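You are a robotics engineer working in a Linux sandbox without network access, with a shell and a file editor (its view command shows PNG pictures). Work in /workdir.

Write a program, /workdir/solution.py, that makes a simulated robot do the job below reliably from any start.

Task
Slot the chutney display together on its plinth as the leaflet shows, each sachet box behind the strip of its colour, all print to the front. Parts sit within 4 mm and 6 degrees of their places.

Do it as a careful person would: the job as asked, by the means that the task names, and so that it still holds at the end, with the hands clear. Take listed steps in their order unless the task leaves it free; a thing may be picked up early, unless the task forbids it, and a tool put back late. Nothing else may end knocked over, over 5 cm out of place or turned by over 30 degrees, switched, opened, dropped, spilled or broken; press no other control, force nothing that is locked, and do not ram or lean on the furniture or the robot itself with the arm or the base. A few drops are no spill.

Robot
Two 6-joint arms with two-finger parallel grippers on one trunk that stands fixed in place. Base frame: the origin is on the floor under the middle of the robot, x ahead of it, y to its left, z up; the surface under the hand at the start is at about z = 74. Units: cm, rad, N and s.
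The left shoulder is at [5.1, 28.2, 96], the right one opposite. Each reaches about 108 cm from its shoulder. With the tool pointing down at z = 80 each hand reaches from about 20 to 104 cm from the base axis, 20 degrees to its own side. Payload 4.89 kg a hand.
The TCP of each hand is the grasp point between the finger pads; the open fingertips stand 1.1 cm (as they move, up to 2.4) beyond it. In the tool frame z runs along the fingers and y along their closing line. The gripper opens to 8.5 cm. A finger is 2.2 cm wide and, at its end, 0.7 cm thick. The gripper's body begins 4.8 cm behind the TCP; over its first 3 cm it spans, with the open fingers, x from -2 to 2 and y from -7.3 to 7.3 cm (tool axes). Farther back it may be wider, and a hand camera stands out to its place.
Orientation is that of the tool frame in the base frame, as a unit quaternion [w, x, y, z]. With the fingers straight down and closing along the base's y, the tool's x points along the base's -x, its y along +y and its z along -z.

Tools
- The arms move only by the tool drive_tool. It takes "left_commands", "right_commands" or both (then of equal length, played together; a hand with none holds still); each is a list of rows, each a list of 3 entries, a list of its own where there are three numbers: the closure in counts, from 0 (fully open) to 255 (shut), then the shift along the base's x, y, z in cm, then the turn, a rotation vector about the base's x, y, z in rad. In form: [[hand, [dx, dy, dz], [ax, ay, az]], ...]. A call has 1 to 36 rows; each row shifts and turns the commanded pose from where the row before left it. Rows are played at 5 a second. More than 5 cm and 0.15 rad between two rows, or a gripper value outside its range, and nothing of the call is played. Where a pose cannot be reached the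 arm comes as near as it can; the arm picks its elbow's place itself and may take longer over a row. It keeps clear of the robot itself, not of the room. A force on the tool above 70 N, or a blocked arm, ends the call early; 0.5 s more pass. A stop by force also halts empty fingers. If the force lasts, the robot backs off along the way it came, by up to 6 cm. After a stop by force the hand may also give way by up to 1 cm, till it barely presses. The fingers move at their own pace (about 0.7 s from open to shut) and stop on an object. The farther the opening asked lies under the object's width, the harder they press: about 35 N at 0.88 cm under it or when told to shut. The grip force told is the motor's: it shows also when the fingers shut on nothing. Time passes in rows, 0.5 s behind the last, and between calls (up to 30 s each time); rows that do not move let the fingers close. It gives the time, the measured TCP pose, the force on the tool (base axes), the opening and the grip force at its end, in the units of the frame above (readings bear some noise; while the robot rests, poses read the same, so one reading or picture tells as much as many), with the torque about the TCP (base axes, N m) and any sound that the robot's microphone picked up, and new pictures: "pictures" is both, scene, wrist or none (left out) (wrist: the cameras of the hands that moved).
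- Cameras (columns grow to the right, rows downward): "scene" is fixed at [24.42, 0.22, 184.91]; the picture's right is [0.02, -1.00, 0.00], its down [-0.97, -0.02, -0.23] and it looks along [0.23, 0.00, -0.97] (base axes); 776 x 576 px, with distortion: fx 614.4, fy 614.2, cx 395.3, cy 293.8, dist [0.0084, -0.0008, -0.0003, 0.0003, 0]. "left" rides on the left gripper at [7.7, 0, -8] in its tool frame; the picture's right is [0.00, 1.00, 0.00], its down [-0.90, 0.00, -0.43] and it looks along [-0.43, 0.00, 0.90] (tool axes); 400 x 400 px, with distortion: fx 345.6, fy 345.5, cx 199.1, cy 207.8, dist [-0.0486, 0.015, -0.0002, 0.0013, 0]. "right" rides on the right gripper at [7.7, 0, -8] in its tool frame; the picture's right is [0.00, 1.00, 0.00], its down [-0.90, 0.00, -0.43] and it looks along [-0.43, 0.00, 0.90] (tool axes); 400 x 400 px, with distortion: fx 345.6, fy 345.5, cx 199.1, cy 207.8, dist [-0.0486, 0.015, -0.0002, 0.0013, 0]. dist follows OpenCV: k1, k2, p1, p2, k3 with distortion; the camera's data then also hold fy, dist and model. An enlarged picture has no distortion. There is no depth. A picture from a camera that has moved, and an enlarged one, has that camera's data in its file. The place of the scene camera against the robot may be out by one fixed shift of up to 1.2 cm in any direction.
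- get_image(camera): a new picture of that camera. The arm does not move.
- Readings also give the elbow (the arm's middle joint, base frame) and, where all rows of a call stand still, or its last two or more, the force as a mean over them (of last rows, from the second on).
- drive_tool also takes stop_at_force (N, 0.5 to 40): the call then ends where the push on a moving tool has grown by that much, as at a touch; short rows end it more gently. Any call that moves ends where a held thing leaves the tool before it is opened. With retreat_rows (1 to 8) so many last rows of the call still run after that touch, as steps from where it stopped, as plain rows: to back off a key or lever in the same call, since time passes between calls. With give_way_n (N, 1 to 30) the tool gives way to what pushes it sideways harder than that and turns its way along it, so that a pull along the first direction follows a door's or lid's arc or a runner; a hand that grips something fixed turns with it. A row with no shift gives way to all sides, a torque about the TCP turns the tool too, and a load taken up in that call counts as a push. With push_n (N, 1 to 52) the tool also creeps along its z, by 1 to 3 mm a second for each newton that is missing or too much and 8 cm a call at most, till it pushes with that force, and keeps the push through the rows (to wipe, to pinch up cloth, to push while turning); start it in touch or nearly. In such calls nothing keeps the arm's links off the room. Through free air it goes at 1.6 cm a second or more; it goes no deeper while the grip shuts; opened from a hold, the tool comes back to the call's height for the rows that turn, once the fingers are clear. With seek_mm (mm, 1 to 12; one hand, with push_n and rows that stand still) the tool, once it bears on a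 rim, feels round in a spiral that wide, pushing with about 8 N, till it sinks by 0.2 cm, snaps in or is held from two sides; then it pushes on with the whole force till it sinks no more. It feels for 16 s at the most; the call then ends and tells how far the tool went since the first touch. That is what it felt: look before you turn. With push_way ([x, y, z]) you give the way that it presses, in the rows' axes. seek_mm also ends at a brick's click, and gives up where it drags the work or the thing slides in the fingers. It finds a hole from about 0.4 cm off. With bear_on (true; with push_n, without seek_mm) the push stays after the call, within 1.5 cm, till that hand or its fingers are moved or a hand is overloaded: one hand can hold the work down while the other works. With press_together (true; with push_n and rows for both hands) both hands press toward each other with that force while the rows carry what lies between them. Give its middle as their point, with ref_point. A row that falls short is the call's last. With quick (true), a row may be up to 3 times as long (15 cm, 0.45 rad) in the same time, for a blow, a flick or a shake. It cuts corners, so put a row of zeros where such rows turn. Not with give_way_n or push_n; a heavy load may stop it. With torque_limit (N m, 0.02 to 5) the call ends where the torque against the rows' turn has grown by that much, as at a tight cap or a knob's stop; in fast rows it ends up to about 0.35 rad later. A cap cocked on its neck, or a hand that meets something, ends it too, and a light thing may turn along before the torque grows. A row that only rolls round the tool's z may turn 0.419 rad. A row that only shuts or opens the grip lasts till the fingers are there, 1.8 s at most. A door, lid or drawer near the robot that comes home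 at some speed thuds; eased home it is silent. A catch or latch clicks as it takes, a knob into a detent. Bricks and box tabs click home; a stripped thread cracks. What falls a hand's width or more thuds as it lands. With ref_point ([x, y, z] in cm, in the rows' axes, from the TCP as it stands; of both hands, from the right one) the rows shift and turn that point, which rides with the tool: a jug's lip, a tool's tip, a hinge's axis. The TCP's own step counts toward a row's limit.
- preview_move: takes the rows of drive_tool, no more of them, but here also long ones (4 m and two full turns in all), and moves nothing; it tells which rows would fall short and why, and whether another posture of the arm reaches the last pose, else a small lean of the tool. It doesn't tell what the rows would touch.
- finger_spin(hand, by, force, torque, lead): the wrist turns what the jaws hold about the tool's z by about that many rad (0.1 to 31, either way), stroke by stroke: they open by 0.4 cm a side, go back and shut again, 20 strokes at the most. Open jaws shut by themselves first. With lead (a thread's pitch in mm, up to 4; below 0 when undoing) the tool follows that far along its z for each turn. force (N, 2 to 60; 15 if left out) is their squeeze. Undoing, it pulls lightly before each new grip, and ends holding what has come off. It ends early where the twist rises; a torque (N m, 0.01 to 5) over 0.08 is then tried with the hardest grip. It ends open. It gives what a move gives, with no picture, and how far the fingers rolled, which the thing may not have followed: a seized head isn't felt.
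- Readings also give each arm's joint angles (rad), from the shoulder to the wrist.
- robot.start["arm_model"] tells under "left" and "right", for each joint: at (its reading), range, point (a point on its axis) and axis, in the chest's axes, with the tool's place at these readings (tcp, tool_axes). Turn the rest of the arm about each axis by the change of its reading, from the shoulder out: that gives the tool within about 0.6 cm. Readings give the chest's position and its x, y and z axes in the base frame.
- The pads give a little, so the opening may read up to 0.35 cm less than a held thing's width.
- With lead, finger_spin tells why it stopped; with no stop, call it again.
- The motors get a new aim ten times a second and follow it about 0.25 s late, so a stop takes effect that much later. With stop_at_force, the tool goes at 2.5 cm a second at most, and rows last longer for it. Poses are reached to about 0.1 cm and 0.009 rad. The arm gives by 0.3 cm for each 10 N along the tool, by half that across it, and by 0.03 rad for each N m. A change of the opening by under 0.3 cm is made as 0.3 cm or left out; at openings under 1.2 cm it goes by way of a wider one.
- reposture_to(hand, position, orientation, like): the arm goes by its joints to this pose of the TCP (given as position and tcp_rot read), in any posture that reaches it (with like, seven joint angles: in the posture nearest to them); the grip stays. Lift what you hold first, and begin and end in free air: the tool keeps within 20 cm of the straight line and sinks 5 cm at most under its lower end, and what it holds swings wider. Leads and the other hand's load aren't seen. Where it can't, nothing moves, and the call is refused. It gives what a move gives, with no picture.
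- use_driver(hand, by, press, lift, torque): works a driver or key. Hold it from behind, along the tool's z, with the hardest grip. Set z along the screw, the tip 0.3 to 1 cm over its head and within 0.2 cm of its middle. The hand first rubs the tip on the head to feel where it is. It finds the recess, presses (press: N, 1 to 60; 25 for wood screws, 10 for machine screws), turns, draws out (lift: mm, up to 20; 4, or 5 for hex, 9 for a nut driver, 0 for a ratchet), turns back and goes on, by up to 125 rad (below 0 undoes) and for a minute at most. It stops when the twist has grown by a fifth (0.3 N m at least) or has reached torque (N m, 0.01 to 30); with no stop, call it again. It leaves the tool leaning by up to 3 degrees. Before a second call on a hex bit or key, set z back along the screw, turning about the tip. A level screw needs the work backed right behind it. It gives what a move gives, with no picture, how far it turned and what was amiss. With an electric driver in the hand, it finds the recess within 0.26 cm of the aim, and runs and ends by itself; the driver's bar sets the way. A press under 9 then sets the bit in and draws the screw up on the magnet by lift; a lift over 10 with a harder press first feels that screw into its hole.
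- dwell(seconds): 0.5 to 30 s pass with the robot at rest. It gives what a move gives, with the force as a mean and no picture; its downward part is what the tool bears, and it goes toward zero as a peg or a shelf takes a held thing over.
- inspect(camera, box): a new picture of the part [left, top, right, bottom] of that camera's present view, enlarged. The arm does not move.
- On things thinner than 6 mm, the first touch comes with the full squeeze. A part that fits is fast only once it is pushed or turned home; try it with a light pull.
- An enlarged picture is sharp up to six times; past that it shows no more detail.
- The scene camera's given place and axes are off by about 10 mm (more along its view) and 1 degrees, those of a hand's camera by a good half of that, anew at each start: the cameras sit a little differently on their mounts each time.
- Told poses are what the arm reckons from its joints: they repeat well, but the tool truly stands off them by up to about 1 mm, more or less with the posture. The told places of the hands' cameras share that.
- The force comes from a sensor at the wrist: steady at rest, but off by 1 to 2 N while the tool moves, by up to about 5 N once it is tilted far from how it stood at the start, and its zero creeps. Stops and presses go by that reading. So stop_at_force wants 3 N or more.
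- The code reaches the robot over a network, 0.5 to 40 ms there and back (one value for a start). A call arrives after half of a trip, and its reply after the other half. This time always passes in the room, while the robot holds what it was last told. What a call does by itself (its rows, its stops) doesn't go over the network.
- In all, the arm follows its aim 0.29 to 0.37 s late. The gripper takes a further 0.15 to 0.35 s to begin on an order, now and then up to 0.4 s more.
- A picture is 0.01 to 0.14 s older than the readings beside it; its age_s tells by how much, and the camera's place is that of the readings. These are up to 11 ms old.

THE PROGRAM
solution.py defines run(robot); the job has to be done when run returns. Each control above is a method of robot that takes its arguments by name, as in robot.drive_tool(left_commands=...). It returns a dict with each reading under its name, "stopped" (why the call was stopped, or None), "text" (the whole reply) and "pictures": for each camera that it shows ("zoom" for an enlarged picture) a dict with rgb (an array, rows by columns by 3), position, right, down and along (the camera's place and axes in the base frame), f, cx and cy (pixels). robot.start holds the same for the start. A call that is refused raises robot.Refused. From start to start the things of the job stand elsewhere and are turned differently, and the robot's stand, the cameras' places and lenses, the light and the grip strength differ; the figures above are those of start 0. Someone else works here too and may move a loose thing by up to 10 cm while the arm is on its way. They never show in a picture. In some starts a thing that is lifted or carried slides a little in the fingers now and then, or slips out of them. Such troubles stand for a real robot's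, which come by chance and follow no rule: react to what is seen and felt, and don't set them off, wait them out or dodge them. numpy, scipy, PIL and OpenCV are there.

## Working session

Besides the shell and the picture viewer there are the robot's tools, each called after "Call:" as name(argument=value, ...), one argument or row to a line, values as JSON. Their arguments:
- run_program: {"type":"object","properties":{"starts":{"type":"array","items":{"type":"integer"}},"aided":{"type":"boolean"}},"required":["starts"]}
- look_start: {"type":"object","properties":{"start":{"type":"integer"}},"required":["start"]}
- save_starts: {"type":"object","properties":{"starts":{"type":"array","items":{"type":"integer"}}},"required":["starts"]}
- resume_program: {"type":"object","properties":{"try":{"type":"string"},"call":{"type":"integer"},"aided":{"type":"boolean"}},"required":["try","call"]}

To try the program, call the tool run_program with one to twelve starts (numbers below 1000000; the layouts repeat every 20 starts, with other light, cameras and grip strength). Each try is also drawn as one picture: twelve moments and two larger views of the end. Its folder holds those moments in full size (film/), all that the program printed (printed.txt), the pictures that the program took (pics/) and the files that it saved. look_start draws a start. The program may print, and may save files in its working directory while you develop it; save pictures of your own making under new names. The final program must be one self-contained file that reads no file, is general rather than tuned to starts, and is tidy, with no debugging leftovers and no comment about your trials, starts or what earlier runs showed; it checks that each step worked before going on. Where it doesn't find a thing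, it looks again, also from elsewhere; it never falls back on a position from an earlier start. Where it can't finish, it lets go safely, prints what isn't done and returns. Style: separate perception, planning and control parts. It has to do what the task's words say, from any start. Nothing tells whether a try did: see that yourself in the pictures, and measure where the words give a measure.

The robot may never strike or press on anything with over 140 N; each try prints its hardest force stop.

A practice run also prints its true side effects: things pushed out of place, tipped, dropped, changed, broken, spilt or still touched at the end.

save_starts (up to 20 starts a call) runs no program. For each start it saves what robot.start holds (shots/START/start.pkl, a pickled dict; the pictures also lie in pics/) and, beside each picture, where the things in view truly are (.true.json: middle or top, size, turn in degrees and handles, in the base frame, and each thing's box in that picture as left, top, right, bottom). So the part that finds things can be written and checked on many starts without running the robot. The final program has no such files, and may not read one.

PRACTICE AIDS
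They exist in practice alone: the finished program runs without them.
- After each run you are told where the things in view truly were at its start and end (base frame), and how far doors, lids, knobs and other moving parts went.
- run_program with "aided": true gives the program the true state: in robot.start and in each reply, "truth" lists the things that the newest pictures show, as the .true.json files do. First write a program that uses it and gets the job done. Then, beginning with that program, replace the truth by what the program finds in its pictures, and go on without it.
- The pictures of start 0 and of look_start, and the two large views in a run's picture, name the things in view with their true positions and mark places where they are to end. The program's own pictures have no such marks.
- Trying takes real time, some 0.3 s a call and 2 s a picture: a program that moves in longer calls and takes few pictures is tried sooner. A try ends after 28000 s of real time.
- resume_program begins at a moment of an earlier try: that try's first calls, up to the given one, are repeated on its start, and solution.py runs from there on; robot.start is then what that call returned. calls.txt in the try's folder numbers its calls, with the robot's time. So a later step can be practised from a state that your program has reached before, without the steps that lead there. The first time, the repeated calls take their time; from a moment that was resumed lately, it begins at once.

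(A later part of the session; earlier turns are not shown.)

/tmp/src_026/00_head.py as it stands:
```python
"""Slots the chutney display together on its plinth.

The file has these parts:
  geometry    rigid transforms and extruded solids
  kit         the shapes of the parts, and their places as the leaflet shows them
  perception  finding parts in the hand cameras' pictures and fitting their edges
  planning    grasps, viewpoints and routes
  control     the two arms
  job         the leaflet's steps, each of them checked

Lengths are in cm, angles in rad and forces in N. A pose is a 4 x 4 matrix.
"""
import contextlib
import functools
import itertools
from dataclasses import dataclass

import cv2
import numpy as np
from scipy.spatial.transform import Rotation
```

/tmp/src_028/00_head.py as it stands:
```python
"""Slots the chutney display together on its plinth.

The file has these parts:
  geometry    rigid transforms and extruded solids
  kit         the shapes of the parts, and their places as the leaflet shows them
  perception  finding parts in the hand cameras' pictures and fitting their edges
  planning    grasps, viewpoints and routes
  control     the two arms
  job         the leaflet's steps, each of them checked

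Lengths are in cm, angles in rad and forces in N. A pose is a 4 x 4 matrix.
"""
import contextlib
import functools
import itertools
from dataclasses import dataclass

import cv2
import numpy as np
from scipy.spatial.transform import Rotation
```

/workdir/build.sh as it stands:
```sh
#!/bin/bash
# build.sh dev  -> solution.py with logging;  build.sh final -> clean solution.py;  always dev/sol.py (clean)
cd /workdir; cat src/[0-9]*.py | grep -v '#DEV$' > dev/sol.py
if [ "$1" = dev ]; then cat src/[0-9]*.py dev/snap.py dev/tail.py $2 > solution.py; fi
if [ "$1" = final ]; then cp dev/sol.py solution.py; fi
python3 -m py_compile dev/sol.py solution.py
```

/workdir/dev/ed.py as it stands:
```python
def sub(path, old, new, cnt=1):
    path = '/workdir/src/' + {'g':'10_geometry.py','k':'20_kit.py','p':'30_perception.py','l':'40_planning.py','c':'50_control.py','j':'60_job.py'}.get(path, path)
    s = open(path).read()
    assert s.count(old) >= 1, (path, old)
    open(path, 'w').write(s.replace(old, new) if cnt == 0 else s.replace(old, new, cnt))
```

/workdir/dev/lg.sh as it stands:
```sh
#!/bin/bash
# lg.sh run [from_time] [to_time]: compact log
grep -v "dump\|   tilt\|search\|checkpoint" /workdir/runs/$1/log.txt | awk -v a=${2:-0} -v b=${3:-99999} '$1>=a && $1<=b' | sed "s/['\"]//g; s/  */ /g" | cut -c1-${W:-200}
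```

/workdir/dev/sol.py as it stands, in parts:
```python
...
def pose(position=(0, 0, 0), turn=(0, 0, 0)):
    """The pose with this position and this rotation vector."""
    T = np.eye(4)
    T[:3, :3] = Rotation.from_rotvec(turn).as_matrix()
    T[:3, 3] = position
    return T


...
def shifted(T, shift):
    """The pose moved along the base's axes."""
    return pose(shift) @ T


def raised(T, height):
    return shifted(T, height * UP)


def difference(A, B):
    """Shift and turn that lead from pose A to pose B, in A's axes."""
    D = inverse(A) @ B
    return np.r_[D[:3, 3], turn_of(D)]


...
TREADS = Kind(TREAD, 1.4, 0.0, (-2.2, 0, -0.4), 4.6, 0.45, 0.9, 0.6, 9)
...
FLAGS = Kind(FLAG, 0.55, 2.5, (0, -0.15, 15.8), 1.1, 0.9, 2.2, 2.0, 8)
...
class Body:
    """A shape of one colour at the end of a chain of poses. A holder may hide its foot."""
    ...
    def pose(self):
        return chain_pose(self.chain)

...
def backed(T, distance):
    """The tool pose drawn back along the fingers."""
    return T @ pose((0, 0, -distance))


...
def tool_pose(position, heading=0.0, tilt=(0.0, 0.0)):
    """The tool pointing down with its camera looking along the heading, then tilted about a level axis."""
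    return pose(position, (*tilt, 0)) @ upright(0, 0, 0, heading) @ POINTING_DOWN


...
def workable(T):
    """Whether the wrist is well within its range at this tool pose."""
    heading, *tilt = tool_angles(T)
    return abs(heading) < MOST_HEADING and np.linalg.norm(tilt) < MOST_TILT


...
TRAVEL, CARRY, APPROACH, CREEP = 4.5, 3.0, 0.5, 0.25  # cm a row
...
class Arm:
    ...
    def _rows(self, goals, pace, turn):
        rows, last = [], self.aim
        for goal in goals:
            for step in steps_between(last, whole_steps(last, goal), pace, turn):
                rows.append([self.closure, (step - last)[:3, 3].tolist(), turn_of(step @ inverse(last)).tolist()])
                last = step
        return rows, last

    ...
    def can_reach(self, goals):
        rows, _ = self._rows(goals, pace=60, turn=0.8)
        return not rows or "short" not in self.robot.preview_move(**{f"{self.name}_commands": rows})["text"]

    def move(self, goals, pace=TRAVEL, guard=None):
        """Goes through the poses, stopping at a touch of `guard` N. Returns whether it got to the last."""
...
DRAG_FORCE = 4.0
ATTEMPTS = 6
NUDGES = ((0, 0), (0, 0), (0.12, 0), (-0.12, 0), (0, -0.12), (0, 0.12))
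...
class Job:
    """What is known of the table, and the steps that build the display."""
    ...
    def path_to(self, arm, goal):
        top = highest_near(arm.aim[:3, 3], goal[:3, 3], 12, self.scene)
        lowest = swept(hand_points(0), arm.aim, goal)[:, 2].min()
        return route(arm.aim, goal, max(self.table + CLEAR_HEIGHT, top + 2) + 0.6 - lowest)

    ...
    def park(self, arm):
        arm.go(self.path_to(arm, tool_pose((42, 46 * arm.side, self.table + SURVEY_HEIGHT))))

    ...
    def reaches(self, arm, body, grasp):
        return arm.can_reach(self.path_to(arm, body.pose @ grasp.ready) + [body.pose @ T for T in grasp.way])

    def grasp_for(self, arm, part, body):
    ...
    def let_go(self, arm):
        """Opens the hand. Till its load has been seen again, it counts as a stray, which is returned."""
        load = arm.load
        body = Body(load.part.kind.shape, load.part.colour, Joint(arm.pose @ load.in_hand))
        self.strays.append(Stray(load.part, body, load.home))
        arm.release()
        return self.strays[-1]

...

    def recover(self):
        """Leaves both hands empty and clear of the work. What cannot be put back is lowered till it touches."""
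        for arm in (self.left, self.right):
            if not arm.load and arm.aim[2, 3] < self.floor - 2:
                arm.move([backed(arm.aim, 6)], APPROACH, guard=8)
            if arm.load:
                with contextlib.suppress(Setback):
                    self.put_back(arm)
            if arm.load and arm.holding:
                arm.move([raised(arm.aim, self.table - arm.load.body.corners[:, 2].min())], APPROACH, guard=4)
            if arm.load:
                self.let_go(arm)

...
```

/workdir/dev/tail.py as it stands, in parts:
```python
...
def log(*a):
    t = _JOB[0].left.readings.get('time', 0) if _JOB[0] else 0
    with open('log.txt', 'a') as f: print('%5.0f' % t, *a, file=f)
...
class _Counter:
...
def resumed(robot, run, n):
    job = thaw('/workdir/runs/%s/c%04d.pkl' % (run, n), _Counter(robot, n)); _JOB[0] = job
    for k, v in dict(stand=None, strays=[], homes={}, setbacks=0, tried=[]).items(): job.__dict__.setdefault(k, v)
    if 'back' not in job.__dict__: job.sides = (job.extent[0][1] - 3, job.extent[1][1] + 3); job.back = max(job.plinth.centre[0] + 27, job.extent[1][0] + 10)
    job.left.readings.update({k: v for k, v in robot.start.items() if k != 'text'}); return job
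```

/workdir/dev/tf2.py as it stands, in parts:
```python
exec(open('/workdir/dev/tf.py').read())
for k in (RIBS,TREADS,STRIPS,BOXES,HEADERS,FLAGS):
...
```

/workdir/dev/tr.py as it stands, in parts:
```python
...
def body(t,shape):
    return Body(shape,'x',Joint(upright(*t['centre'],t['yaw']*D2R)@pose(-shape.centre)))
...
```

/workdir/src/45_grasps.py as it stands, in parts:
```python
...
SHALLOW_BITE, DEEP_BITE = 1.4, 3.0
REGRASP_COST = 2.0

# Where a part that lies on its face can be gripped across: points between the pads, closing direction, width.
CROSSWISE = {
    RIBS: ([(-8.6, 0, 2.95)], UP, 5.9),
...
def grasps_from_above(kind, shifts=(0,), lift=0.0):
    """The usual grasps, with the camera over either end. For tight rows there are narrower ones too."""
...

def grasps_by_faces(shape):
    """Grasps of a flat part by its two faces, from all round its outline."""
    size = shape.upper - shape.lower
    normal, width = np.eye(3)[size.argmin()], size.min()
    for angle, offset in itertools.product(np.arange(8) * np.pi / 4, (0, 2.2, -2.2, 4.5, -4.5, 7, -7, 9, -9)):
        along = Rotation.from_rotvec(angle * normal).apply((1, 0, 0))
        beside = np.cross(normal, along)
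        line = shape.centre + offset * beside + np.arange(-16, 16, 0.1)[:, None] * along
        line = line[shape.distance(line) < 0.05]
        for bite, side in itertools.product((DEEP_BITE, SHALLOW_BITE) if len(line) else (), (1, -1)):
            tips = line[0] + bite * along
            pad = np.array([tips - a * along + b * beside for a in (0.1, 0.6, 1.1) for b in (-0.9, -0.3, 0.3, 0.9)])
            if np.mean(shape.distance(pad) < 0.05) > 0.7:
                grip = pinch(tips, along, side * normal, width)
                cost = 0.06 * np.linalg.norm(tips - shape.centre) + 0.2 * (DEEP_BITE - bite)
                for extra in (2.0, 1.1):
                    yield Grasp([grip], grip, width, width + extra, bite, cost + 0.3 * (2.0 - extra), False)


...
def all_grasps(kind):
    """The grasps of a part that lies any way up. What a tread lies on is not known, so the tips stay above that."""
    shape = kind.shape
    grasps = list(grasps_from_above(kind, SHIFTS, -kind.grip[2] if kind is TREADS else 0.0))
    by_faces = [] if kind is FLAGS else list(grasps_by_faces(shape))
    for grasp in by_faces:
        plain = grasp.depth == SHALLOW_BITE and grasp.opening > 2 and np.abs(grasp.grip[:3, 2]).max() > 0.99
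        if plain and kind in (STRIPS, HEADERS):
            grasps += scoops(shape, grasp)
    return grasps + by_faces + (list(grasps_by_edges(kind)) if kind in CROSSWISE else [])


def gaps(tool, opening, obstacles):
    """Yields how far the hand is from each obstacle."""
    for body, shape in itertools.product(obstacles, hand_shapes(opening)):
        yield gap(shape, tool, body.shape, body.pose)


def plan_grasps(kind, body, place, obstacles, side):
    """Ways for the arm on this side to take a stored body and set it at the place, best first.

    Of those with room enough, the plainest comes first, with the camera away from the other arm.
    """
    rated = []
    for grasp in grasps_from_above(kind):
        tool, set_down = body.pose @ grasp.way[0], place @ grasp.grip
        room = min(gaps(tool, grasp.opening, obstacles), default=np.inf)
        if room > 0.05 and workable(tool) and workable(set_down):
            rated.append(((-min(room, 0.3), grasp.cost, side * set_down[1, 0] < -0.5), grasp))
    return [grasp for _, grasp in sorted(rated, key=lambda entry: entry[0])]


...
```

```bash
cd /workdir && W=600 dev/lg.sh 040_start26 | head -8; sed -n 270,282p runs/038_start26/calls.txt;  sed -n 270,282p runs/040_start26/calls.txt; grep -n "def thaw" -A25 dev/snap.py | head -50
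```

```text
 358 SHORT left [ 3.63 -42.16 6.51 -0.04 0.02 -2.64] time: 358.0 left_position: [38.38, 3.88, 107.36] left_tcp_rot: [0.006, 0.969, -0.248, -0.016] left_contact_force: [-0.1, -0.3, 0.4] left_wrist_torque: [0.04, 0.0, 0.01] left_width: 5.49 left_grip_force: 0.0 left_joint angles: [0.585, 0.002, 0.0, 1.74, 1.716, 1.55, -3.058] left_elbow: [5.71, 41.4, 138.5] left hand out of reach, approached as far as the arm can: row 1 (row 1: joint 6 at its end (1 is at the shoulder); 
 358 SETBACK lowest tread the left arm did not get where it was sent
 358 at [(left, array([ 38.38, 3.88, 107.36]), 5.49), (right, array([ 41.89, -45.97, 113.92]), 8.52)]
 359 SHORT left [ 3.44 -42.13 6.6 -0.04 0.02 -2.64] time: 358.9 left_position: [38.38, 3.86, 107.36] left_tcp_rot: [0.006, 0.969, -0.248, -0.016] left_contact_force: [-0.2, -0.3, 0.5] left_wrist_torque: [0.03, -0.03, 0.01] left_width: 5.49 left_grip_force: 0.1 left_joint angles: [0.585, 0.002, 0.0, 1.74, 1.716, 1.55, -3.058] left_elbow: [5.71, 41.4, 138.5] left hand out of reach, approached as far as the arm can: row 1 (row 1: joint 6 at its end (1 is at the shoulder)
 359 SETBACK lowest tread the left arm did not get where it was sent
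 359 at [(left, array([ 38.38, 3.86, 107.36]), 5.49), (right, array([ 41.9 , -45.98, 113.92]), 8.52)]
 360 SHORT left [ 3.44 -42.11 6.6 -0.04 0.02 -2.64] time: 359.8 left_position: [38.38, 3.86, 107.36] left_tcp_rot: [0.006, 0.969, -0.248, -0.016] left_contact_force: [0.0, -0.4, 0.2] left_wrist_torque: [0.04, -0.01, 0.02] left_width: 5.49 left_grip_force: 0.1 left_joint angles: [0.585, 0.002, 0.0, 1.74, 1.716, 1.55, -3.058] left_elbow: [5.71, 41.4, 138.5] left hand out of reach, approached as far as the arm can: row 1 (row 1: joint 6 at its end (1 is at the shoulder);
 360 SETBACK lowest tread the left arm did not get where it was sent
270 335.4 s drive_tool
271 335.4 s get_image
272 336.7 s drive_tool
273 339.1 s drive_tool
274 340.6 s drive_tool
275 342.8 s drive_tool
276 348.5 s drive_tool
277 350.1 s drive_tool
278 352.8 s drive_tool
279 357.1 s drive_tool
280 357.1 s preview_move
281 361.7 s drive_tool
282 361.7 s get_image
270 339.3 s drive_tool
271 339.3 s get_image
272 340.6 s drive_tool
273 341.7 s drive_tool
274 343.1 s drive_tool
275 345.4 s drive_tool
276 353.0 s drive_tool
277 354.5 s drive_tool
278 357.1 s drive_tool
279 358.0 s drive_tool
280 358.9 s drive_tool
281 359.8 s drive_tool
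23:def thaw(path, robot=None):
24-    names = _named(); shared = {}
25-    class U(pickle.Unpickler):
26-        def persistent_load(self, p):
27-            if p[0] == 'name': return names[p[1]]
28-            if p[0] == 'grip': return gripper_shape(p[1])
29-            if p[0] == 'robot': return robot
30-            if p[0] == 'readings': shared.update(p[1]); shared['pictures'] = {}; return shared
31-            v = View(dict(p[1], rgb=cv2.imdecode(np.frombuffer(p[2], np.uint8), 1)), p[3][1], p[4], p[5]); v.chain = p[3]; return v
32-    return U(open(path, 'rb')).load()
```

```bash
cd /workdir && awk '($1>=395 && $1<=408) || ($1>=450)' runs/038_start26/log.txt | cut -c1-170; sed -n 305,351p runs/038_start26/calls.txt | tr '\n' ';'
```

```text
  399    tilt [-0.02 -0.14 -0.2 ] True
  399    dump 24 rescue
  399    support 0.95/96 
  399 grasp cream [ 27.13 -19.72  75.85] yaw -26.0 tilt 15.5 opening 5.4 width 4.6 [0. 0. 0.] True 1 [154.43  -1.   -12.5 ]
  401    tilt [ 0.16 -0.16  0.03] True
  402    tilt [ 0.   -0.16  0.03] True
  402 SETBACK lowest tread the fingers touched something on their way in
  402    at [('left', array([ 42.01,  46.08, 113.91]), 5.49), ('right', array([ 26.42, -19.62,  79.03]), 5.4)]
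  402    checkpoint 314 setback
  406    tilt [ 0.   -0.16  0.03] True
  406    checkpoint 315 lowest tread
  455    tilt [0.   0.02 0.13] True
  455    dump 26 rescue
  455    support 0.91/95 
  455 grasp cream [ 27.19 -19.75  75.74] yaw -26.0 tilt 15.5 opening 5.9 width 4.6 [0. 0. 0.] True 1 [-24.95   3.53 -15.08]
  456    tilt [ 0.05  0.79 -0.35] True
  458    tilt [ 0.    0.79 -0.35] True
  458 SETBACK lowest tread the fingers touched something on their way in
  458    at [('left', array([ 25.99, -19.93,  80.05]), 5.88), ('right', array([ 42.  , -45.87, 113.92]), 8.52)]
  458    checkpoint 346 setback
  460    tilt [ 0. -0. -0.] True
  460    checkpoint 347 lowest tread
  461    tilt [25.   -2.75 14.73] True
  461 SETBACK lowest tread the left arm did not get where it was sent
  461    at [('left', array([ 24.8 , -20.15,  84.9 ]), 5.88), ('right', array([ 42.  , -45.87, 113.92]), 8.52)]
  461    checkpoint 348 setback
  462    tilt [ 0. -0. -0.] True
  463    tilt [25.   -2.75 14.73] True
  464    tilt [-0.   -0.23  0.23] True
305 382.4 s preview_move;306 382.4 s preview_move;307 382.5 s preview_move;308 383.9 s drive_tool;309 389.6 s drive_tool;310 397.4 s drive_tool;311 399.4 s drive_tool;312 399.4 s get_image;313 400.8 s drive_tool;314 402.4 s drive_tool;315 406.1 s drive_tool;316 407.8 s drive_tool;317 407.8 s preview_move;318 415.6 s drive_tool;319 418.3 s drive_tool;320 418.3 s get_image;321 418.3 s preview_move;322 421.1 s drive_tool;323 421.1 s get_image;324 421.2 s preview_move;325 424.0 s drive_tool;326 424.0 s get_image;327 424.0 s preview_move;328 426.9 s drive_tool;329 426.9 s get_image;330 426.9 s preview_move;331 429.7 s drive_tool;332 429.7 s get_image;333 433.6 s drive_tool;334 438.3 s drive_tool;335 438.4 s preview_move;336 438.4 s preview_move;337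 438.5 s preview_move;338 438.5 s preview_move;339 439.7 s drive_tool;340 441.0 s drive_tool;341 445.2 s drive_tool;342 453.1 s drive_tool;343 455.1 s drive_tool;344 455.1 s get_image;345 456.4 s drive_tool;346 457.5 s drive_tool;347 460.4 s drive_tool;348 461.2 s drive_tool;349 462.1 s drive_tool;350 462.9 s drive_tool;351 464.2 s drive_tool;
```

```bash
cd /workdir && cat > /tmp/exp.py <<'X'
def experiment(robot):
    job = Job(_Counter(robot)); L, R = job.left, job.right
    def pv(arm, goals, pace, turn):
        rows, _ = arm._rows(goals, pace, turn); log('PV', arm.name, pace, len(rows), robot.preview_move(**{arm.name + '_commands': rows[:36]})['text'][:400].replace('\n', ' '))
    for arm, ang in ((L, (-24.95, 3.53, -15.08)), (R, (154.43, -1, -12.5))):
        job.park(L); job.park(R)
        a = np.radians(ang); T = tool_pose((27.19, -19.75, 75.5), a[0], a[1:]); T = backed(T, 2.25)
        ready = backed(T, 3.0); path = job.path_to(arm, ready)
        log('target', T[:3, 3], [p[:3, 3] for p in path])
        pv(arm, path + [T], 60, 0.8); pv(arm, path + [T], 5, 0.15)
        arm.move(path[:2]); pv(arm, [ready, T], 60, .8); pv(arm, [ready, T], 1, .1)
        log(arm.move([ready], 2, guard=6), arm.pose[:3, 3]); pv(arm, [T], 0.5, .1)
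        log(arm.move([T], 0.5, guard=6), arm.pose[:3, 3], arm.readings[arm.name + '_joint angles'])
        log(arm.move([backed(arm.aim, 6)], 0.5, guard=6), arm.pose[:3, 3])
        pv(arm, [raised(arm.aim, 20)], 60, .8); pv(arm, [raised(arm.aim, 20)], 2, .8)
        log(arm.move([shifted(arm.aim, (6, 0, 20))], 2), arm.pose[:3, 3])
X
./build.sh dev /tmp/exp.py
```

```text
(no output)
```

Call:
run_program(
  starts=[26],
  aided=true,
)

```text
start 26: the program ran to its end; ended at 46 s after 27 calls; force stops 0; side effects: none; picture: runs/041_start26/film.png
truly, at the start (base frame, cm): display plinth middle [41.6, -11.3, 75.2], turned -91.0 degrees; stepped rib middle [49.9, 19.2, 84.0], turned -102.0 degrees; stepped rib middle [54.7, 18.2, 84.0], turned -102.0 degrees; stepped rib middle [59.6, 17.1, 84.0], turned -102.0 degrees; display tread middle [27.9, -41.4, 75.6], turned -84.0 degrees; orange front strip middle [35.2, 22.4, 77.6], turned -102.0 degrees; mango sachet box middle [52.7, -35.1, 76.8], turned -89.0 degrees; display tread middle [36.2, -40.5, 75.6], turned -84.0 degrees; green front strip middle [40.1, 21.4, 77.6], turned -102.0 degrees; display tread middle [44.4, -39.6, 75.6], turned -84.0 degrees; purple front strip middle [30.3, 23.5, 77.6], turned -102.0 degrees; date sachet box middle [57.5, -37.0, 76.8], turned -90.0 degrees; red header board middle [45.0, 20.3, 81.1], turned -102.0 degrees; star flag middle [51.0, -51.4, 85.2], turned -88.0 degrees; leaflet middle [69.4, -33.0, 87.3], turned -90.0 degrees; flag foot middle [51.6, -51.4, 75.5], turned -88.0 degrees
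truly, at the end (base frame, cm): display plinth middle [41.6, -11.3, 75.2], turned -91.0 degrees; stepped rib middle [49.9, 19.2, 84.0], turned -102.0 degrees; stepped rib middle [54.7, 18.2, 84.0], turned -102.0 degrees; stepped rib middle [59.6, 17.1, 84.0], turned -102.0 degrees; display tread middle [27.9, -41.4, 75.6], turned -84.0 degrees; orange front strip middle [35.2, 22.4, 77.6], turned -102.0 degrees; mango sachet box middle [52.7, -35.1, 76.8], turned -89.0 degrees; display tread middle [36.2, -40.5, 75.6], turned -84.0 degrees; green front strip middle [40.1, 21.4, 77.6], turned -102.0 degrees; mint sachet box middle [25.0, -7.2, 76.8], turned -94.0 degrees; display tread middle [44.4, -39.6, 75.6], turned -84.0 degrees; purple front strip middle [30.3, 23.5, 77.6], turned -102.0 degrees; date sachet box middle [57.5, -37.0, 76.8], turned -90.0 degrees; red header board middle [45.0, 20.3, 81.1], turned -102.0 degrees; star flag middle [51.0, -51.4, 85.2], turned -88.0 degrees; pump barrel middle [51.0, 60.0, 80.1], turned -90.0 degrees
```

```bash
cd /workdir && cut -c1-620 runs/041_start26/log.txt | sed 's/left_tcp_rot.*left_joint/ left_joint/; s/right_tcp_rot.*right_joint/ right_joint/'
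```

```text
    5 target [ 26.6  -19.89  77.67] [array([ 41.97,  45.89, 113.99]), array([ 25.82, -20.07, 101.2 ]), array([ 25.82, -20.07,  80.56])]
    5 PV left 60 4 left hand would fall short: row 3, 4 (row 3: the arm would meet the other arm; short by 9.8 cm and 0.0 rad; no clear posture reaches the last pose from here; it does with the tool turned by [-0.227, 0.105, -0.052] rad about the base axes)
    5 PV left 5 20 left hand would fall short: row 17, 18, 19 (row 17: the arm would meet the other arm; short by 1.3 cm and 0.0 rad; no clear posture reaches the last pose from here; it does with the tool turned by [-0.227, 0.105, -0.052] rad about the base axes)
    9 PV left 60 2 left hand would fall short: row 1, 2 (row 1: the arm would meet the other arm; short by 9.9 cm and 0.0 rad; no clear posture reaches the last pose from here; it does with the tool turned by [-0.227, 0.105, -0.052] rad about the base axes)
    9 PV left 1 25 left hand would fall short: row 12, 13, 14, 15, 16, 17, 18, 19, 20, 21 (row 12: the arm would meet the other arm; short by 1.0 cm and 0.0 rad; no clear posture reaches the last pose from here; it does with the tool turned by [-0.227, 0.105, -0.052] rad about the base axes)
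   14 SHORT left [-2.14  1.75 -9.64 -0.   -0.    0.  ] time: 14.1 left_position: [25.87, -19.99, 90.6]  left_joint angles: [1.154, 0.487, 0.0, 1.623, 2.162, 1.838, 0.71] left_elbow: [13.39, 23.49, 133.6] left hand out of reach, approached as far as the arm can: row 6 (row 6: the arm would meet the other arm; short by 
   14 False [ 25.87 -19.99  90.6 ]
   14 PV left 0.5 26 left hand would fall short: row 1, 2, 3, 4, 5, 6, 7, 8, 9, 10, 11, 12, 13, 14, 15, 16, 17, 18, 19, 20, 21, 22, 23, 24, 25, 26 (row 1: the arm would meet the other arm; short by 0.4 cm and 0.0 rad; no clear posture reaches the last pose from here; it does with the tool turned by [-0.227, 0.105, -0.052] rad about the base axes)
   15 SHORT left [ -2.09   1.76 -12.52  -0.    -0.     0.  ] time: 14.9 left_position: [25.86, -19.97, 90.49]  left_joint angles: [1.154, 0.489, 0.0, 1.625, 2.164, 1.838, 0.709] left_elbow: [13.4, 23.5, 133.5] left hand out of reach, approached as far as the arm can: row 1 (row 1: the arm would meet the other arm; short by 0.4
   15 False [ 25.86 -19.97  90.49] [1.154, 0.489, 0.0, 1.625, 2.164, 1.838, 0.709]
   16 SHORT left [-0.02  0.04  6.03 -0.   -0.    0.  ] time: 15.8 left_position: [25.86, -19.97, 90.49]  left_joint angles: [1.154, 0.489, 0.0, 1.625, 2.164, 1.838, 0.709] left_elbow: [13.4, 23.5, 133.5] left hand out of reach, approached as far as the arm can: row 1 (row 1: the arm would meet the other arm; short by 
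   16 False [ 25.86 -19.97  90.49]
   16 PV left 60 1 every row is in reach
   16 PV left 2 10 every row is in reach
   19 True [ 31.83 -20.01 110.52]
   23 target [ 26.7  -19.71  77.7 ] [array([ 41.96, -46.01, 113.99]), array([ 26.05, -19.66, 101.19]), array([ 26.05, -19.66,  80.62])]
   23 PV right 60 6 right hand would fall short: row 6 (row 6: the arm would meet the robot's body; short by 1.6 cm and 0.0 rad; no clear posture reaches the last pose from here; it does with the tool turned by [0.227, -0.105, 0.052] rad about the base axes)
   23 PV right 5 25 right hand would fall short: row 25 (row 25: the arm would meet the robot's body; short by 1.6 cm and 0.0 rad; no clear posture reaches the last pose from here; it does with the tool turned by [0.227, -0.105, 0.052] rad about the base axes)
   29 PV right 60 2 right hand would fall short: row 2 (row 2: the arm would meet the robot's body; short by 1.4 cm and 0.0 rad; no clear posture reaches the last pose from here; it does with the tool turned by [0.227, -0.105, 0.052] rad about the base axes)
   29 PV right 1 24 right hand would fall short: row 23, 24 (row 23: the arm would meet the robot's body; short by 0.5 cm and 0.0 rad; no clear posture reaches the last pose from here; it does with the tool turned by [0.227, -0.105, 0.052] rad about the base axes)
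   38 True [ 26.05 -19.64  80.71]
   38 PV right 0.5 7 right hand would fall short: row 5, 6, 7 (row 5: the arm would meet the robot's body; short by 0.3 cm and 0.0 rad; no clear posture reaches the last pose from here; it does with the tool turned by [0.227, -0.105, 0.052] rad about the base axes)
   40 SHORT right [-0.01 -0.1  -1.16 -0.    0.   -0.  ] time: 39.6 left_position: [42.05, 45.96, 113.94]  left_joint angles: [-0.487, -0.372, 0.0, 1.878, 1.506, 1.571, -0.489] left_elbow: [-7.29, 34.19, 135.6] right_position: [26.53, -19.62, 78.85] right_tcp_rot: [-0.015, 0.969, -0.221, 0.108] right_contact_force: [-0.2, 0.4,
   40 False [ 26.53 -19.62  78.85] [0.471, 0.084, 0.0, 2.784, 3.053, 1.686, -2.232]
   43 True [ 25.18 -19.49  84.67]
   43 PV right 60 1 every row is in reach
   43 PV right 2 10 every row is in reach
   46 True [ 31.19 -19.54 104.74]
```

```bash
cd /workdir && W=230 dev/lg.sh 038_start25 728 850 | grep -v "guess\|silhou\|display 0"; W=200 dev/lg.sh 038_start25 545 580 | grep "line up\|lowered\|seated\|PLACED"; grep -n "plinth \[ *-\?[1-9]" runs/038_start25/log.txt | cut -c1-220 | head -5; grep "calibrated" runs/038_start25/log.txt
```

```text
 728 support [0.99/130/1.00, 0.98/63/0.86]
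 728 grasp red [62.45 24.37 81. ] yaw -87.6 tilt 0.1 opening 2.7 width 0.5 [0. 0. 9.7] True 1 [-87.62 -0.03 -0.09]
 735 gripped 0.47 20.1 [-0.4 -0.1 0.3]
 737 lifted True [-0.2 0.1 -1.1] 0.47
 744 support [0.83/119, 0.96/69, 0.65/55, 0.75/38] slip [-0.15 0.01 -0.07 | 1.11 -0.03 0.17] plinth [ 0.10 0.02 -0.11 | 0.01 -0.01 -0.03] view [-0.07 -0.19 -0.14 | 
 744 line up header [ 0.20 -0.31 0.24 | -1.03 -0.29 0.08] ribs [-0.09 -0.04 -0.03]
 750 left stopped: stopped in row 13 (left hand): the force on the tool changed by as muc [67.37, -1.43, 103.4] [-0.2, 0.0, 0.5] 0.47
 750 lowered header 2.24 [-0.2, 0.0, 0.5] [-0.14, -0.02, 0.04]
 768 feel [ 0.04 -0.19 -0.11]
 768 NOTE again
 770 hypotheses [0.82 0.82 0.82 0.82 0.83 0.37]
 770 support [1.00/142, 0.40/22, 0.71/60, 0.71/32] slip [-0.07 0.01 0.03 | -0.32 0.07 -0.23] plinth [ 0.03 -0.01 0.02 | 0.01 -0.00 -0.03] view [-0.00 -0.19 -0.15 | 
 770 line up header [-0.06 0.29 -0.36 | 1.61 0.03 0.35] ribs [0.04 0.08 0.1 ]
 772 hypotheses [0.84 0.85]
 772 support [1.00/145, 0.38/21, 0.75/64, 0.78/36] slip [ 0.00 0.01 0.11 | -0.37 0.16 -0.18] plinth [-0.03 0.00 0.02 | 0.02 -0.00 0.09] view [ 0.02 -0.22 -0.03 | 
 772 line up header [-0.02 0.12 -0.10 | 0.25 -0.10 0.21] ribs [0.1 0.13 0.06]
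 780 left stopped: stopped in row 15 (left hand): the force on the tool changed by as muc [67.34, -1.67, 103.31] [0.4, 0.0, 0.2] 0.47
 780 lowered header 1.93 [0.4, 0.0, 0.2] [-0.07, 0.01, 0.02]
 791 left stopped: stopped in row 2 (left hand): it sank and bears again, or is held from [67.12, -1.52, 101.29] [-0.8, 0.0, 0.4] 0.47
 791 feel [-0.22 0.15 -2.02]
 791 support [0.82/64, 0.95/56, 0.74/63, 0.62/28] slip [-0.10 -0.01 0.05 | 1.59 -0.86 -0.09] plinth [-0.04 0.03 0.06 | 0.01 -0.00 -0.04] view [-0.08 -0.13 -0.10 | -
 791 seated? [ 0.22 -0.32 -0.09 | -0.09 -0.81 -0.02]
 791 NOTE again
 795 support [0.98/137, 0.37/20, 0.79/67, 0.59/27] slip [ 0.04 0.01 0.09 | -0.14 -0.14 -0.08] plinth [ 0.01 -0.06 -0.04 | 0.02 -0.01 0.05] view [ 0.03 -0.23 -0.02 | 
 795 line up header [-0.21 0.15 0.05 | 1.61 -0.10 -0.07] ribs [-0.02 -0.01 -0.06]
 797 support [0.83/118, 0.91/74, 0.74/63, 0.72/36] slip [-0.05 0.01 -0.22 | 1.35 -0.74 0.11] plinth [-0.04 0.03 -0.05 | 0.01 -0.01 -0.01] view [-0.00 -0.24 0.01 | -
 797 line up header [ 0.27 -0.27 0.41 | -1.36 -0.81 -0.25] ribs [-0.03 0.02 -0.06]
 799 support [0.81/112, 0.99/66, 0.78/66, 0.69/33] slip [-0.05 0.01 -0.13 | 1.39 -0.76 0.12] plinth [ 0.05 -0.01 -0.05 | 0.00 -0.01 -0.02] view [-0.00 -0.28 0.01 | 
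 799 line up header [-0.07 0.04 -0.07 | 0.08 -0.03 -0.24] ribs [-0.02 0.01 -0.02]
 806 left stopped: stopped in row 13 (left hand): the force on the tool changed by as muc [67.4, -1.63, 103.3] [-0.4, 0.1, 0.7] 0.47
 806 lowered header 2.22 [-0.4, 0.1, 0.7] [-0.07, -0.06, 0.03]
 823 feel [ 0.23 -0.05 -0.08]
 823 NOTE again
 826 support [0.89/126, 0.97/63, 0.80/68, 0.84/38] slip [ 0.02 0.01 -0.04 | 1.12 -0.86 0.03] plinth [-0.00 -0.03 0.01 | 0.03 -0.01 -0.02] view [ 0.00 -0.25 -0.02 | 
 826 line up header [ 0.29 0.49 -0.40 | 0.17 0.04 0.03] ribs [-0.23 -0.04 -0. ]
 828 support [0.81/113, 0.96/65, 0.73/62, 0.67/33] slip [ 0.06 0.00 -0.10 | 1.15 -0.91 -0.03] plinth [-0.02 0.05 0.00 | 0.00 -0.01 0.04] view [-0.01 -0.24 -0.00 | 
 828 line up header [-0.13 -0.01 0.01 | 0.13 -0.00 0.05] ribs [-0.04 0.02 -0.06]
 835 left stopped: stopped in row 14 (left hand): the force on the tool changed by as muc [67.32, -1.54, 103.21] [-0.3, 0.3, 1.1] 0.47
 835 lowered header 2.08 [-0.3, 0.3, 1.1] [-0.07, -0.05, 0.01]
 843 left stopped: stopped in row 2 (left hand): it sank and bears again, or is held from [66.98, -1.57, 101.2] [-0.5, 0.1, 0.1] 0.47
 843 feel [-0.34 -0.03 -2.01]
 843 support [0.92/70, 0.97/60, 0.73/62, 0.55/21] slip [ 0.06 0.01 0.02 | 1.12 -1.49 -0.03] plinth [-0.01 -0.01 0.08 | 0.01 -0.00 -0.05] view [ 0.01 -0.18 -0.05 | -
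 843 seated? [ 0.09 -0.06 -0.12 | 1.44 -0.60 -0.01]
 849 support [0.97/96, 0.95/98, 0.75/64, 0.33/16] slip [-0.10 0.14 -0.13 | -0.12 -0.05 -0.00] plinth [ 0.02 -0.02 -0.09 | -0.01 -0.01 0.03] view [ 0.02 -0.27 0.04 | 
 849 PLACED header True [-0.07 0.12 -0.13 | -0.12 -0.05 -0.00]
 558 line up purple strip [ 0.09 -0.04 0.17 | -0.69 0.23 -0.17] ribs [-0.06 -0.05 -0.01]
 563 line up purple strip [-0.12 0.12 -0.04 | 1.11 0.24 -0.01] ribs [-0.05 -0.03 -0. ]
 570 lowered purple strip 0.04 [-2.5, 0.0, 3.7] [-0.02, 0.07, 0.01]
 570 seated? [-0.02 -0.00 0.01 | -0.54 0.15 -0.04]
 576 PLACED purple strip True [-0.01 0.02 0.01 | 0.22 0.07 -0.01]
   26 calibrated right False [ 0.45  0.05 -1.27 -0.01 -0.   -0.  ] maroon [61.86 -6.22 75.28] yaw -88.0 tilt 0.0
   62 calibrated right True [ 0.42  0.08 -1.23 -0.01 -0.   -0.  ] maroon [58.36 -1.92 75.26] yaw -87.7 tilt 0.0
   86 calibrated left True [ 0.42 -0.16 -0.48  0.01  0.    0.  ] maroon [58.4  -1.98 75.16] yaw -87.6 tilt 0.0
```

```bash
cd /workdir && for d in runs/02[4-5]_* runs/031_* runs/038_*; do echo -n "$(basename $d): "; awk '/line up/{p=$4" "$5} /NOTE again/{printf "%s; ", p} /feel/{printf "(feel) "}' $d/log.txt; echo; done | sed 's/\[[^;]*;/;/g'; ls dev; du -sh runs
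```

```text
024_start6: (feel) 
024_start9: (feel) 
025_start10: 
025_start11: 
025_start12: purple box; purple box; header ; (feel) header ; (feel) header ; (feel) 
025_start13: orange box; green box; green box; green box; green box; green box; green box; green box; green box; green box; green box; green box; purple box; purple box; purple box; purple box; purple box; purple box; purple box; purple box; purple box; purple box; purple box; purple box; purple box; purple box; purple box; purple box; purple box; purple box; purple box; purple box; purple box; purple box; purple box; purple box; purple box; purple box; purple box; purple box; purple box; purple box; purple box; purple box; purple box; purple box; purple box; purple box; 
025_start14: green box; green box; green box; 
025_start15: (feel) 
031_start0: (feel) 
031_start1: (feel) 
031_start2: 
031_start3: 
038_start24: middle rib; top tread; (feel) 
038_start25: purple strip; (feel) header ; (feel) header ; (feel) header ; (feel) 
038_start26: 
038_start27: 
038_start28: purple strip; 
038_start29: (feel) header ; (feel) header ; (feel) header ; 
__pycache__
cal1.py
cal2.py
data.py
ed.py
exp_a.py
exp_drop.py
exp_flag.py
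exp_slips.py
explore_base.py
geo1.py
geo2.py
geo3.py
lg.sh
mont.py
mounts.pkl
rect.py
rs.sh
sm.sh
snap.py
sol.py
t1.py
t2.py
tail.py
tb.py
tcal.py
tf.py
tf1.py
tf2.py
tf3.py
tf4.py
tf5.py
tfl.py
tl.py
tr.py
ts.py
ts2.py
util.py
4.0G	runs
```

```bash
cd /workdir && for r in 038_start29 038_start24 025_start12; do echo $r; W=175 dev/lg.sh $r 600 2000 | awk '/grasp red/{n++; on=1} /PLACED header/{print; on=0} on' | grep "support.*slip\|line up\|lowered\|feel\|seated\|PLACED\|gripped" | tail -24 | sed 's/plinth \[[^]]*\]//'; done
```

```text
038_start29
 706 gripped 0.47 28.6 [-0.3 -0.3 0.5]
 715 support [0.79/112, 0.80/40, 0.77/63, 0.79/37] slip [ 0.07 -0.01 -0.18 | 0.84 -0.36 0.11]  view [-0.03 -0.17 -0.04 | -
 715 line up header [-0.01 -0.23 0.26 | -0.89 -0.12 -0.35] ribs [-0.01 -0.01 -0.01]
 722 lowered header 2.19 [-0.8, -0.3, 1.7] [0.06, -0.06, -0.01]
 740 feel [ 0.06 -0.29 -0.03]
 742 support [0.99/136, 0.36/19, 0.79/64, 0.80/35] slip [ 0.19 -0.00 0.05 | -0.33 -0.25 0.12]  view [ 0.05 -0.17 0.04 | 
 742 line up header [-0.06 0.32 -0.75 | 1.42 0.25 0.15] ribs [0.07 0.1 0.08]
 745 support [0.98/137, 0.35/21, 0.74/60, 0.78/36] slip [ 0.20 -0.00 0.01 | -0.24 -0.28 0.00]  view [ 0.04 -0.16 0.02 | 
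 745 line up header [ 0.02 0.07 0.07 | -0.02 -0.18 0.27] ribs [0.08 0.11 0.08]
 752 lowered header 1.93 [-0.2, -0.2, 0.9] [0.06, -0.05, 0.01]
 770 feel [ 0. -0.25 -0.03]
 772 support [1.00/140, 0.40/21, 0.78/63, 0.84/38] slip [ 0.17 -0.00 0.01 | -0.13 -0.09 -0.13]  view [ 0.03 -0.19 0.05 | 
 772 line up header [ 0.14 0.09 -0.36 | 0.12 0.08 -0.06] ribs [-0.06 0.03 -0. ]
 780 lowered header 1.89 [-0.3, -0.1, 1.0] [-0.02, -0.14, 0.02]
 797 feel [ 0.09 -0.27 -0.01]
 799 support [0.79/111, 0.82/41, 0.74/60, 0.75/36] slip [ 0.14 -0.00 -0.26 | 0.98 -0.55 -0.05]  view [ 0.02 -0.19 0.05 | -
 799 line up header [ 0.58 -0.15 -0.09 | -0.92 -0.29 -0.47] ribs [0. 0.06 0.04]
 802 support [0.88/123, 0.48/29, 0.79/64, 0.89/40] slip [ 0.12 -0.00 -0.16 | 0.55 -0.40 0.22]  view [ 0.02 -0.19 0.05 | 
 802 line up header [-0.07 0.06 -0.06 | 0.25 0.05 -0.05] ribs [-0.01 0.03 0.04]
 811 lowered header 0.07 [-0.8, -0.3, 5.6] [-0.04, -0.03, 0.01]
 811 support [1.00/76, 0.43/20, 0.83/67, 0.76/28] slip [ 0.14 -0.00 -0.08 | 0.01 -0.10 -0.01]  view [ 0.02 -0.14 -0.06 | 
 811 seated? [-0.09 0.16 -0.01 | 0.85 0.11 0.05]
 817 support [1.00/98, 0.99/70, 0.77/62, 0.67/35] slip [-0.04 0.15 -0.01 | 0.14 0.01 0.02]  view [-0.01 -0.18 -0.05 | 
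 817 PLACED header True [-0.04 0.11 -0.01 | 0.14 0.01 0.02]
038_start24
 730 gripped 0.48 37.1 [ 0.6 0.2 -0.5]
 739 support [0.97/136, 0.86/38, 0.80/60, 0.77/36] slip [ 0.06 -0.00 0.07 | -0.37 0.49 0.07]  view [-0.01 -0.13 -0.00 | -
 739 line up header [-0.09 0.10 0.01 | 0.33 0.46 -0.07] ribs [-0.09 -0.05 0.04]
 748 lowered header 0.05 [-0.2, 0.1, 3.9] [0.09, 0.06, -0.01]
 748 support [0.95/73, 0.89/39, 0.75/56, 0.66/27] slip [ 0.08 -0.01 0.01 | -0.34 0.41 0.01]  view [-0.06 -0.03 -0.01 | -
 748 seated? [-0.02 0.04 -0.01 | -0.07 0.21 -0.07]
 754 support [0.96/95, 0.93/97, 0.76/57, 0.76/38] slip [-0.04 -0.00 -0.05 | 0.10 -0.02 -0.10]  view [-0.04 -0.11 0.03 | -
 754 PLACED header True [-0.01 0.00 -0.05 | 0.10 -0.02 -0.10]
025_start12
 784 support [1.00/145, 0.75/43, 0.89/76, 0.56/5] slip [ 0.02 0.02 0.10 | 0.09 0.28 0.08]  view [ 0.02 -0.12 0.00 | 
 784 line up header [-0.06 -0.09 -0.11 | -0.15 0.14 0.09] ribs [-0.1 0.02 0. ]
 793 lowered header 0.03 [-3.0, 0.5, 5.6] [0.13, 0.17, -0.02]
 793 support [0.91/69, 0.86/49, 0.88/75, 0.17/1] slip [ 0.08 0.03 0.18 | -0.72 0.75 0.10]  view [ 0.07 -0.17 0.06 | 
 793 seated? [-0.28 0.37 -0.03 | 0.81 0.46 -0.11]
 797 support [0.99/144, 0.63/40, 0.88/75, 0.36/4] slip [ 0.05 0.02 0.19 | -0.26 0.51 -0.07]  view [ 0.01 -0.19 0.03 | -
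 797 line up header [-0.23 0.36 -0.39 | 0.67 0.07 0.27] ribs [-0.05 0. 0. ]
 800 support [0.99/141, 0.56/35, 0.91/77, 0.45/5] slip [ 0.04 0.02 0.19 | -0.30 0.52 -0.14]  view [ 0.02 -0.17 0.03 | 
 800 line up header [ 0.06 0.02 0.01 | -0.02 -0.02 -0.23] ribs [-0.08 0.01 0.01]
 806 lowered header 3.76 [-0.3, 0.5, -0.4] [-0.06, -0.03, 0.0]
 824 feel [ 0.05 -0.28 -1.92]
 827 support [0.99/144, 0.70/44, 0.89/76, 0.64/7] slip [ 0.04 0.02 0.14 | -0.57 0.85 -0.12]  view [ 0.03 -0.16 0.04 | 
 827 line up header [ 0.08 0.18 -0.31 | 0.40 0.15 -0.24] ribs [-0.05 0.01 0.08]
 833 lowered header 3.88 [-0.4, -0.2, 0.6] [-0.04, -0.09, 0.03]
 850 feel [ 0.04 -0.26 -0.05]
 852 support [0.99/143, 0.71/44, 0.92/78, 0.55/6] slip [ 0.00 0.03 0.11 | -0.60 1.20 0.10]  view [ 0.02 -0.18 0.03 | 
 852 line up header [ 0.50 0.06 -0.30 | 0.27 0.17 -0.23] ribs [-0.03 0.06 0.11]
 854 support [0.99/140, 0.69/43, 0.89/76, 0.64/7] slip [-0.04 0.02 0.04 | -0.56 1.22 0.07]  view [ 0.00 -0.13 -0.01 | 
 854 line up header [ 0.02 -0.06 0.09 | 0.22 0.20 -0.20] ribs [-0.04 0.04 0.11]
 863 lowered header -0.01 [0.4, -0.3, 1.8] [0.14, -0.19, 0.04]
 863 support [0.97/78, 0.81/48, 0.87/74, 0.00/0] slip [ 0.02 0.02 0.11 | -0.14 0.55 0.01]  view [ 0.02 -0.15 0.06 | 
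 863 seated? [-0.08 0.02 0.00 | -0.27 -0.56 -0.07]
 869 support [0.97/96, 0.97/97, 0.86/73, 0.60/26] slip [-0.09 0.05 -0.10 | -0.03 0.00 0.03]  view [-0.03 -0.17 0.08 | 
 869 PLACED header [-0.10 0.05 -0.10 | -0.03 0.00 0.03]
```

```bash
cd /workdir && cat > /tmp/e11.py <<'EOF'
import sys; sys.path.insert(0,'/workdir/dev')
from ed import sub
sub('00_head.py','from dataclasses import dataclass','from dataclasses import dataclass, replace')
G='45_grasps.py'
sub(G,'''REGRASP_COST = 2.0
''','''REGRASP_COST = 2.0
PITCHES = ((0, 0.25, 0), (0, -0.25, 0))  # turns of the hand about the line in which its fingers close
LEANS = ((0.1, 0, 0), (-0.1, 0, 0))      # and about the part's length
''')
sub(G,'''def grasps_by_faces(shape):''','''def slanted(kind, grasps, turns):
    """Variants of grasps from above with the hand tipped, for where the arm has no room for the plain ones."""
    part = Body(kind.shape, None)
    for grasp, turn in itertools.product(grasps, turns):
        T = pose(grasp.tips, turn) @ pose(-grasp.tips)
        if min(gaps(T @ grasp.way[0], grasp.opening, [part])) > 0.05:
            yield replace(grasp, way=[T @ grasp.way[0]], grip=T @ grasp.grip, cost=grasp.cost + 0.4)


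def grasps_by_faces(shape):''')
sub(G,'''    by_faces = [] if kind is FLAGS''','''    grasps += list(slanted(kind, grasps, PITCHES))
    by_faces = [] if kind is FLAGS''')
sub(G,'''    """Ways for the arm on this side to take a stored body and set it at the place, best first.

    Of those with room enough, the plainest comes first, with the camera away from the other arm.
    """
    rated = []
    for grasp in grasps_from_above(kind):
        tool, set_down = body.pose @ grasp.way[0], place @ grasp.grip
        room = min(gaps(tool, grasp.opening, obstacles), default=np.inf)
        if room > 0.05 and workable(tool) and workable(set_down):
            rated.append(((-min(room, 0.3), grasp.cost, side * set_down[1, 0] < -0.5), grasp))
    return [grasp for _, grasp in sorted(rated, key=lambda entry: entry[0])]
''','''    """Yields ways for the arm on this side to take a stored body and set it at the place, best first.

    Of those with room enough, the plainest comes first, with the camera away from the other arm.
    """
    plain = list(grasps_from_above(kind))
    for grasps in (plain, slanted(kind, plain, LEANS + PITCHES if kind is TREADS else PITCHES)):
        rated = []
        for grasp in grasps:
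            tool, set_down = body.pose @ grasp.way[0], place @ grasp.grip
            room = min(gaps(tool, grasp.opening, obstacles), default=np.inf)
            if room > 0.05 and workable(tool) and workable(set_down):
                rated.append(((-min(room, 0.3), round(grasp.cost, 2), side * set_down[1, 0] < -0.5), grasp))
        yield from (grasp for _, grasp in sorted(rated, key=lambda entry: entry[0]))
''')
sub('j','''        return arm.can_reach(self.path_to(arm, body.pose @ grasp.ready) + [body.pose @ T for T in grasp.way])
''','''        """Whether the arm can follow the grasp's way, with some reach to spare."""
        way = [body.pose @ T for T in grasp.way]
        return arm.can_reach(self.path_to(arm, body.pose @ grasp.ready) + way + [backed(way[-1], -1.5)])
''')
sub('j','''    def recover(self):
        """Leaves both hands empty and clear of the work. What cannot be put back is lowered till it touches."""
''','''    def get_clear(self, arm):
        """Raises an empty hand out of the work. Where the robot itself is in the way, it edges away from that."""
        for _ in range(ATTEMPTS):
            if arm.move([raised(arm.aim, max(self.floor + 3 - arm.aim[2, 3], 0))], CARRY, guard=10):
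                return
            arm.move([shifted(arm.aim, (1.5, 1.5 * arm.side, 0.5))], APPROACH, guard=6)

    def recover(self):
        """Leaves both hands empty and clear of the work. What cannot be put back is lowered till it touches."""
''')
sub('j','''            if arm.load:
                self.let_go(arm)

''','''            if arm.load:
                self.let_go(arm)
            self.get_clear(arm)

''')
sub('j','ATTEMPTS = 6','ATTEMPTS = 8')
s=open('/workdir/dev/tail.py').read()
s=s.replace("k != 'text'}); return job","k != 'text'})\n    for arm in (job.left, job.right):\n        if np.linalg.norm(difference(arm.aim, arm.pose)) > 0.3: print('DIVERGED', arm.name); arm.aim = arm.pose\n    return job")
open('/workdir/dev/tail.py','w').write(s)
EOF
python3 /tmp/e11.py; ./build.sh dev; cat dev/tf.py | head -30; cat dev/tf2.py
```

```text
import sys; sys.path.insert(0,'/workdir/dev')
src=''.join(open(f).read() for f in sorted(__import__('glob').glob('/workdir/src/[0-9]*.py')))
exec(src); exec(open('/workdir/dev/snap.py').read())
import glob, time
np.set_printoptions(precision=2,suppress=True,linewidth=170)
V='-v' in sys.argv
def log(*a):
    if V: print(*a)
def dump(*a): pass
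def pose6(T):
    d = difference(np.eye(4), T); return '[%5.2f %5.2f %5.2f | %5.2f %5.2f %5.2f]' % (*d[:3], *np.degrees(d[3:]))
def overlay(view,bodies,scene):
    im=np.clip(view.image*min(2.0,120/view.image.mean()),0,255).astype(np.uint8)[:,:,::-1].copy()
    for b in bodies:
        m=Matches(view,b,scene+[b],2)
        if m.count:
            for p,o in zip(view.project(apply(b.pose,m.local)),m.found&(abs(m.misfit())<1.2)):
                cv2.circle(im,tuple(np.round(p*4).astype(int).tolist()),4,(255,255,0) if o else (255,0,255),-1,cv2.LINE_AA,2)
    return im
KEY={'left rib': 'rib', 'lowest tread': 'tread', 'orange box': 'mango', 'green box': 'mint','header':'header','flag':'star flag','orange strip':'orange front','purple strip':'purple front','green strip':'green front'}
exec(open('/workdir/dev/tf.py').read())
for k in (RIBS,TREADS,STRIPS,BOXES,HEADERS,FLAGS):
    t0=time.time(); print(len(all_grasps(k)), '%.1fs'%(time.time()-t0), end='; ')
print()
for f in sorted(glob.glob('/workdir/runs/027*/f_*%s*.pkl'%sys.argv[1])):
    part,last,views,scene,truth=thaw(f)
    spot=np.r_[apply(last,part.kind.shape.centre)[:2],74.0]
    stand=None
    if part.kind in (RIBS,STRIPS,HEADERS):
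        stand=find_stand(views,upright(*last[:2,3],74,yaw_of(last)),74.0,scene)
        ts=[t for t in truth if 'stand' in t['name']]
        se=stand and ts and (stand.centre-min(ts,key=lambda t:np.linalg.norm(np.array(t['centre'])-stand.centre))['centre'])[:2]
    else: se=''
    obs=scene+([stand] if stand else [])
    b=locate(views,part,last,obs,spot)
    if not b: print(f,'NOT FOUND'); continue
    c=np.vstack([o.corners for o in scene]); site=Site(74.0,(c[:,1].min()-3,c[:,1].max()+3),max(scene[0].centre[0]+27,c[:,0].max()+10),sorted(obs,key=lambda o:np.linalg.norm(o.centre-b.centre)))
    place=scene[0].pose@part.place
    t0=time.time(); g=next(plan_rescues(part.kind,b,place,site,[]),None); how=''
    if not g:
        for start,end,moved in plan_drags(b,site):
            g=next(plan_rescues(part.kind,moved,place,site,[]),None)
            if g: how='push %s'%(end-start)[:2,3]; b=moved; break
    print(f[23:-4].ljust(22),se,'lean %.0f'%np.degrees(lean_of(b.pose)),'%.1fs'%(time.time()-t0),how,g and ('tips %s w %.1f o %.1f %s %s ang %s over %.1f'%(g.tips.round(1),g.width,g.opening,'final' if g.final else '','scoop' if len(g.way)>1 else '',np.degrees(tool_angles(b.pose@g.way[0])).round(),site.overstep(b.pose@g.way[0],g.opening))))
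```

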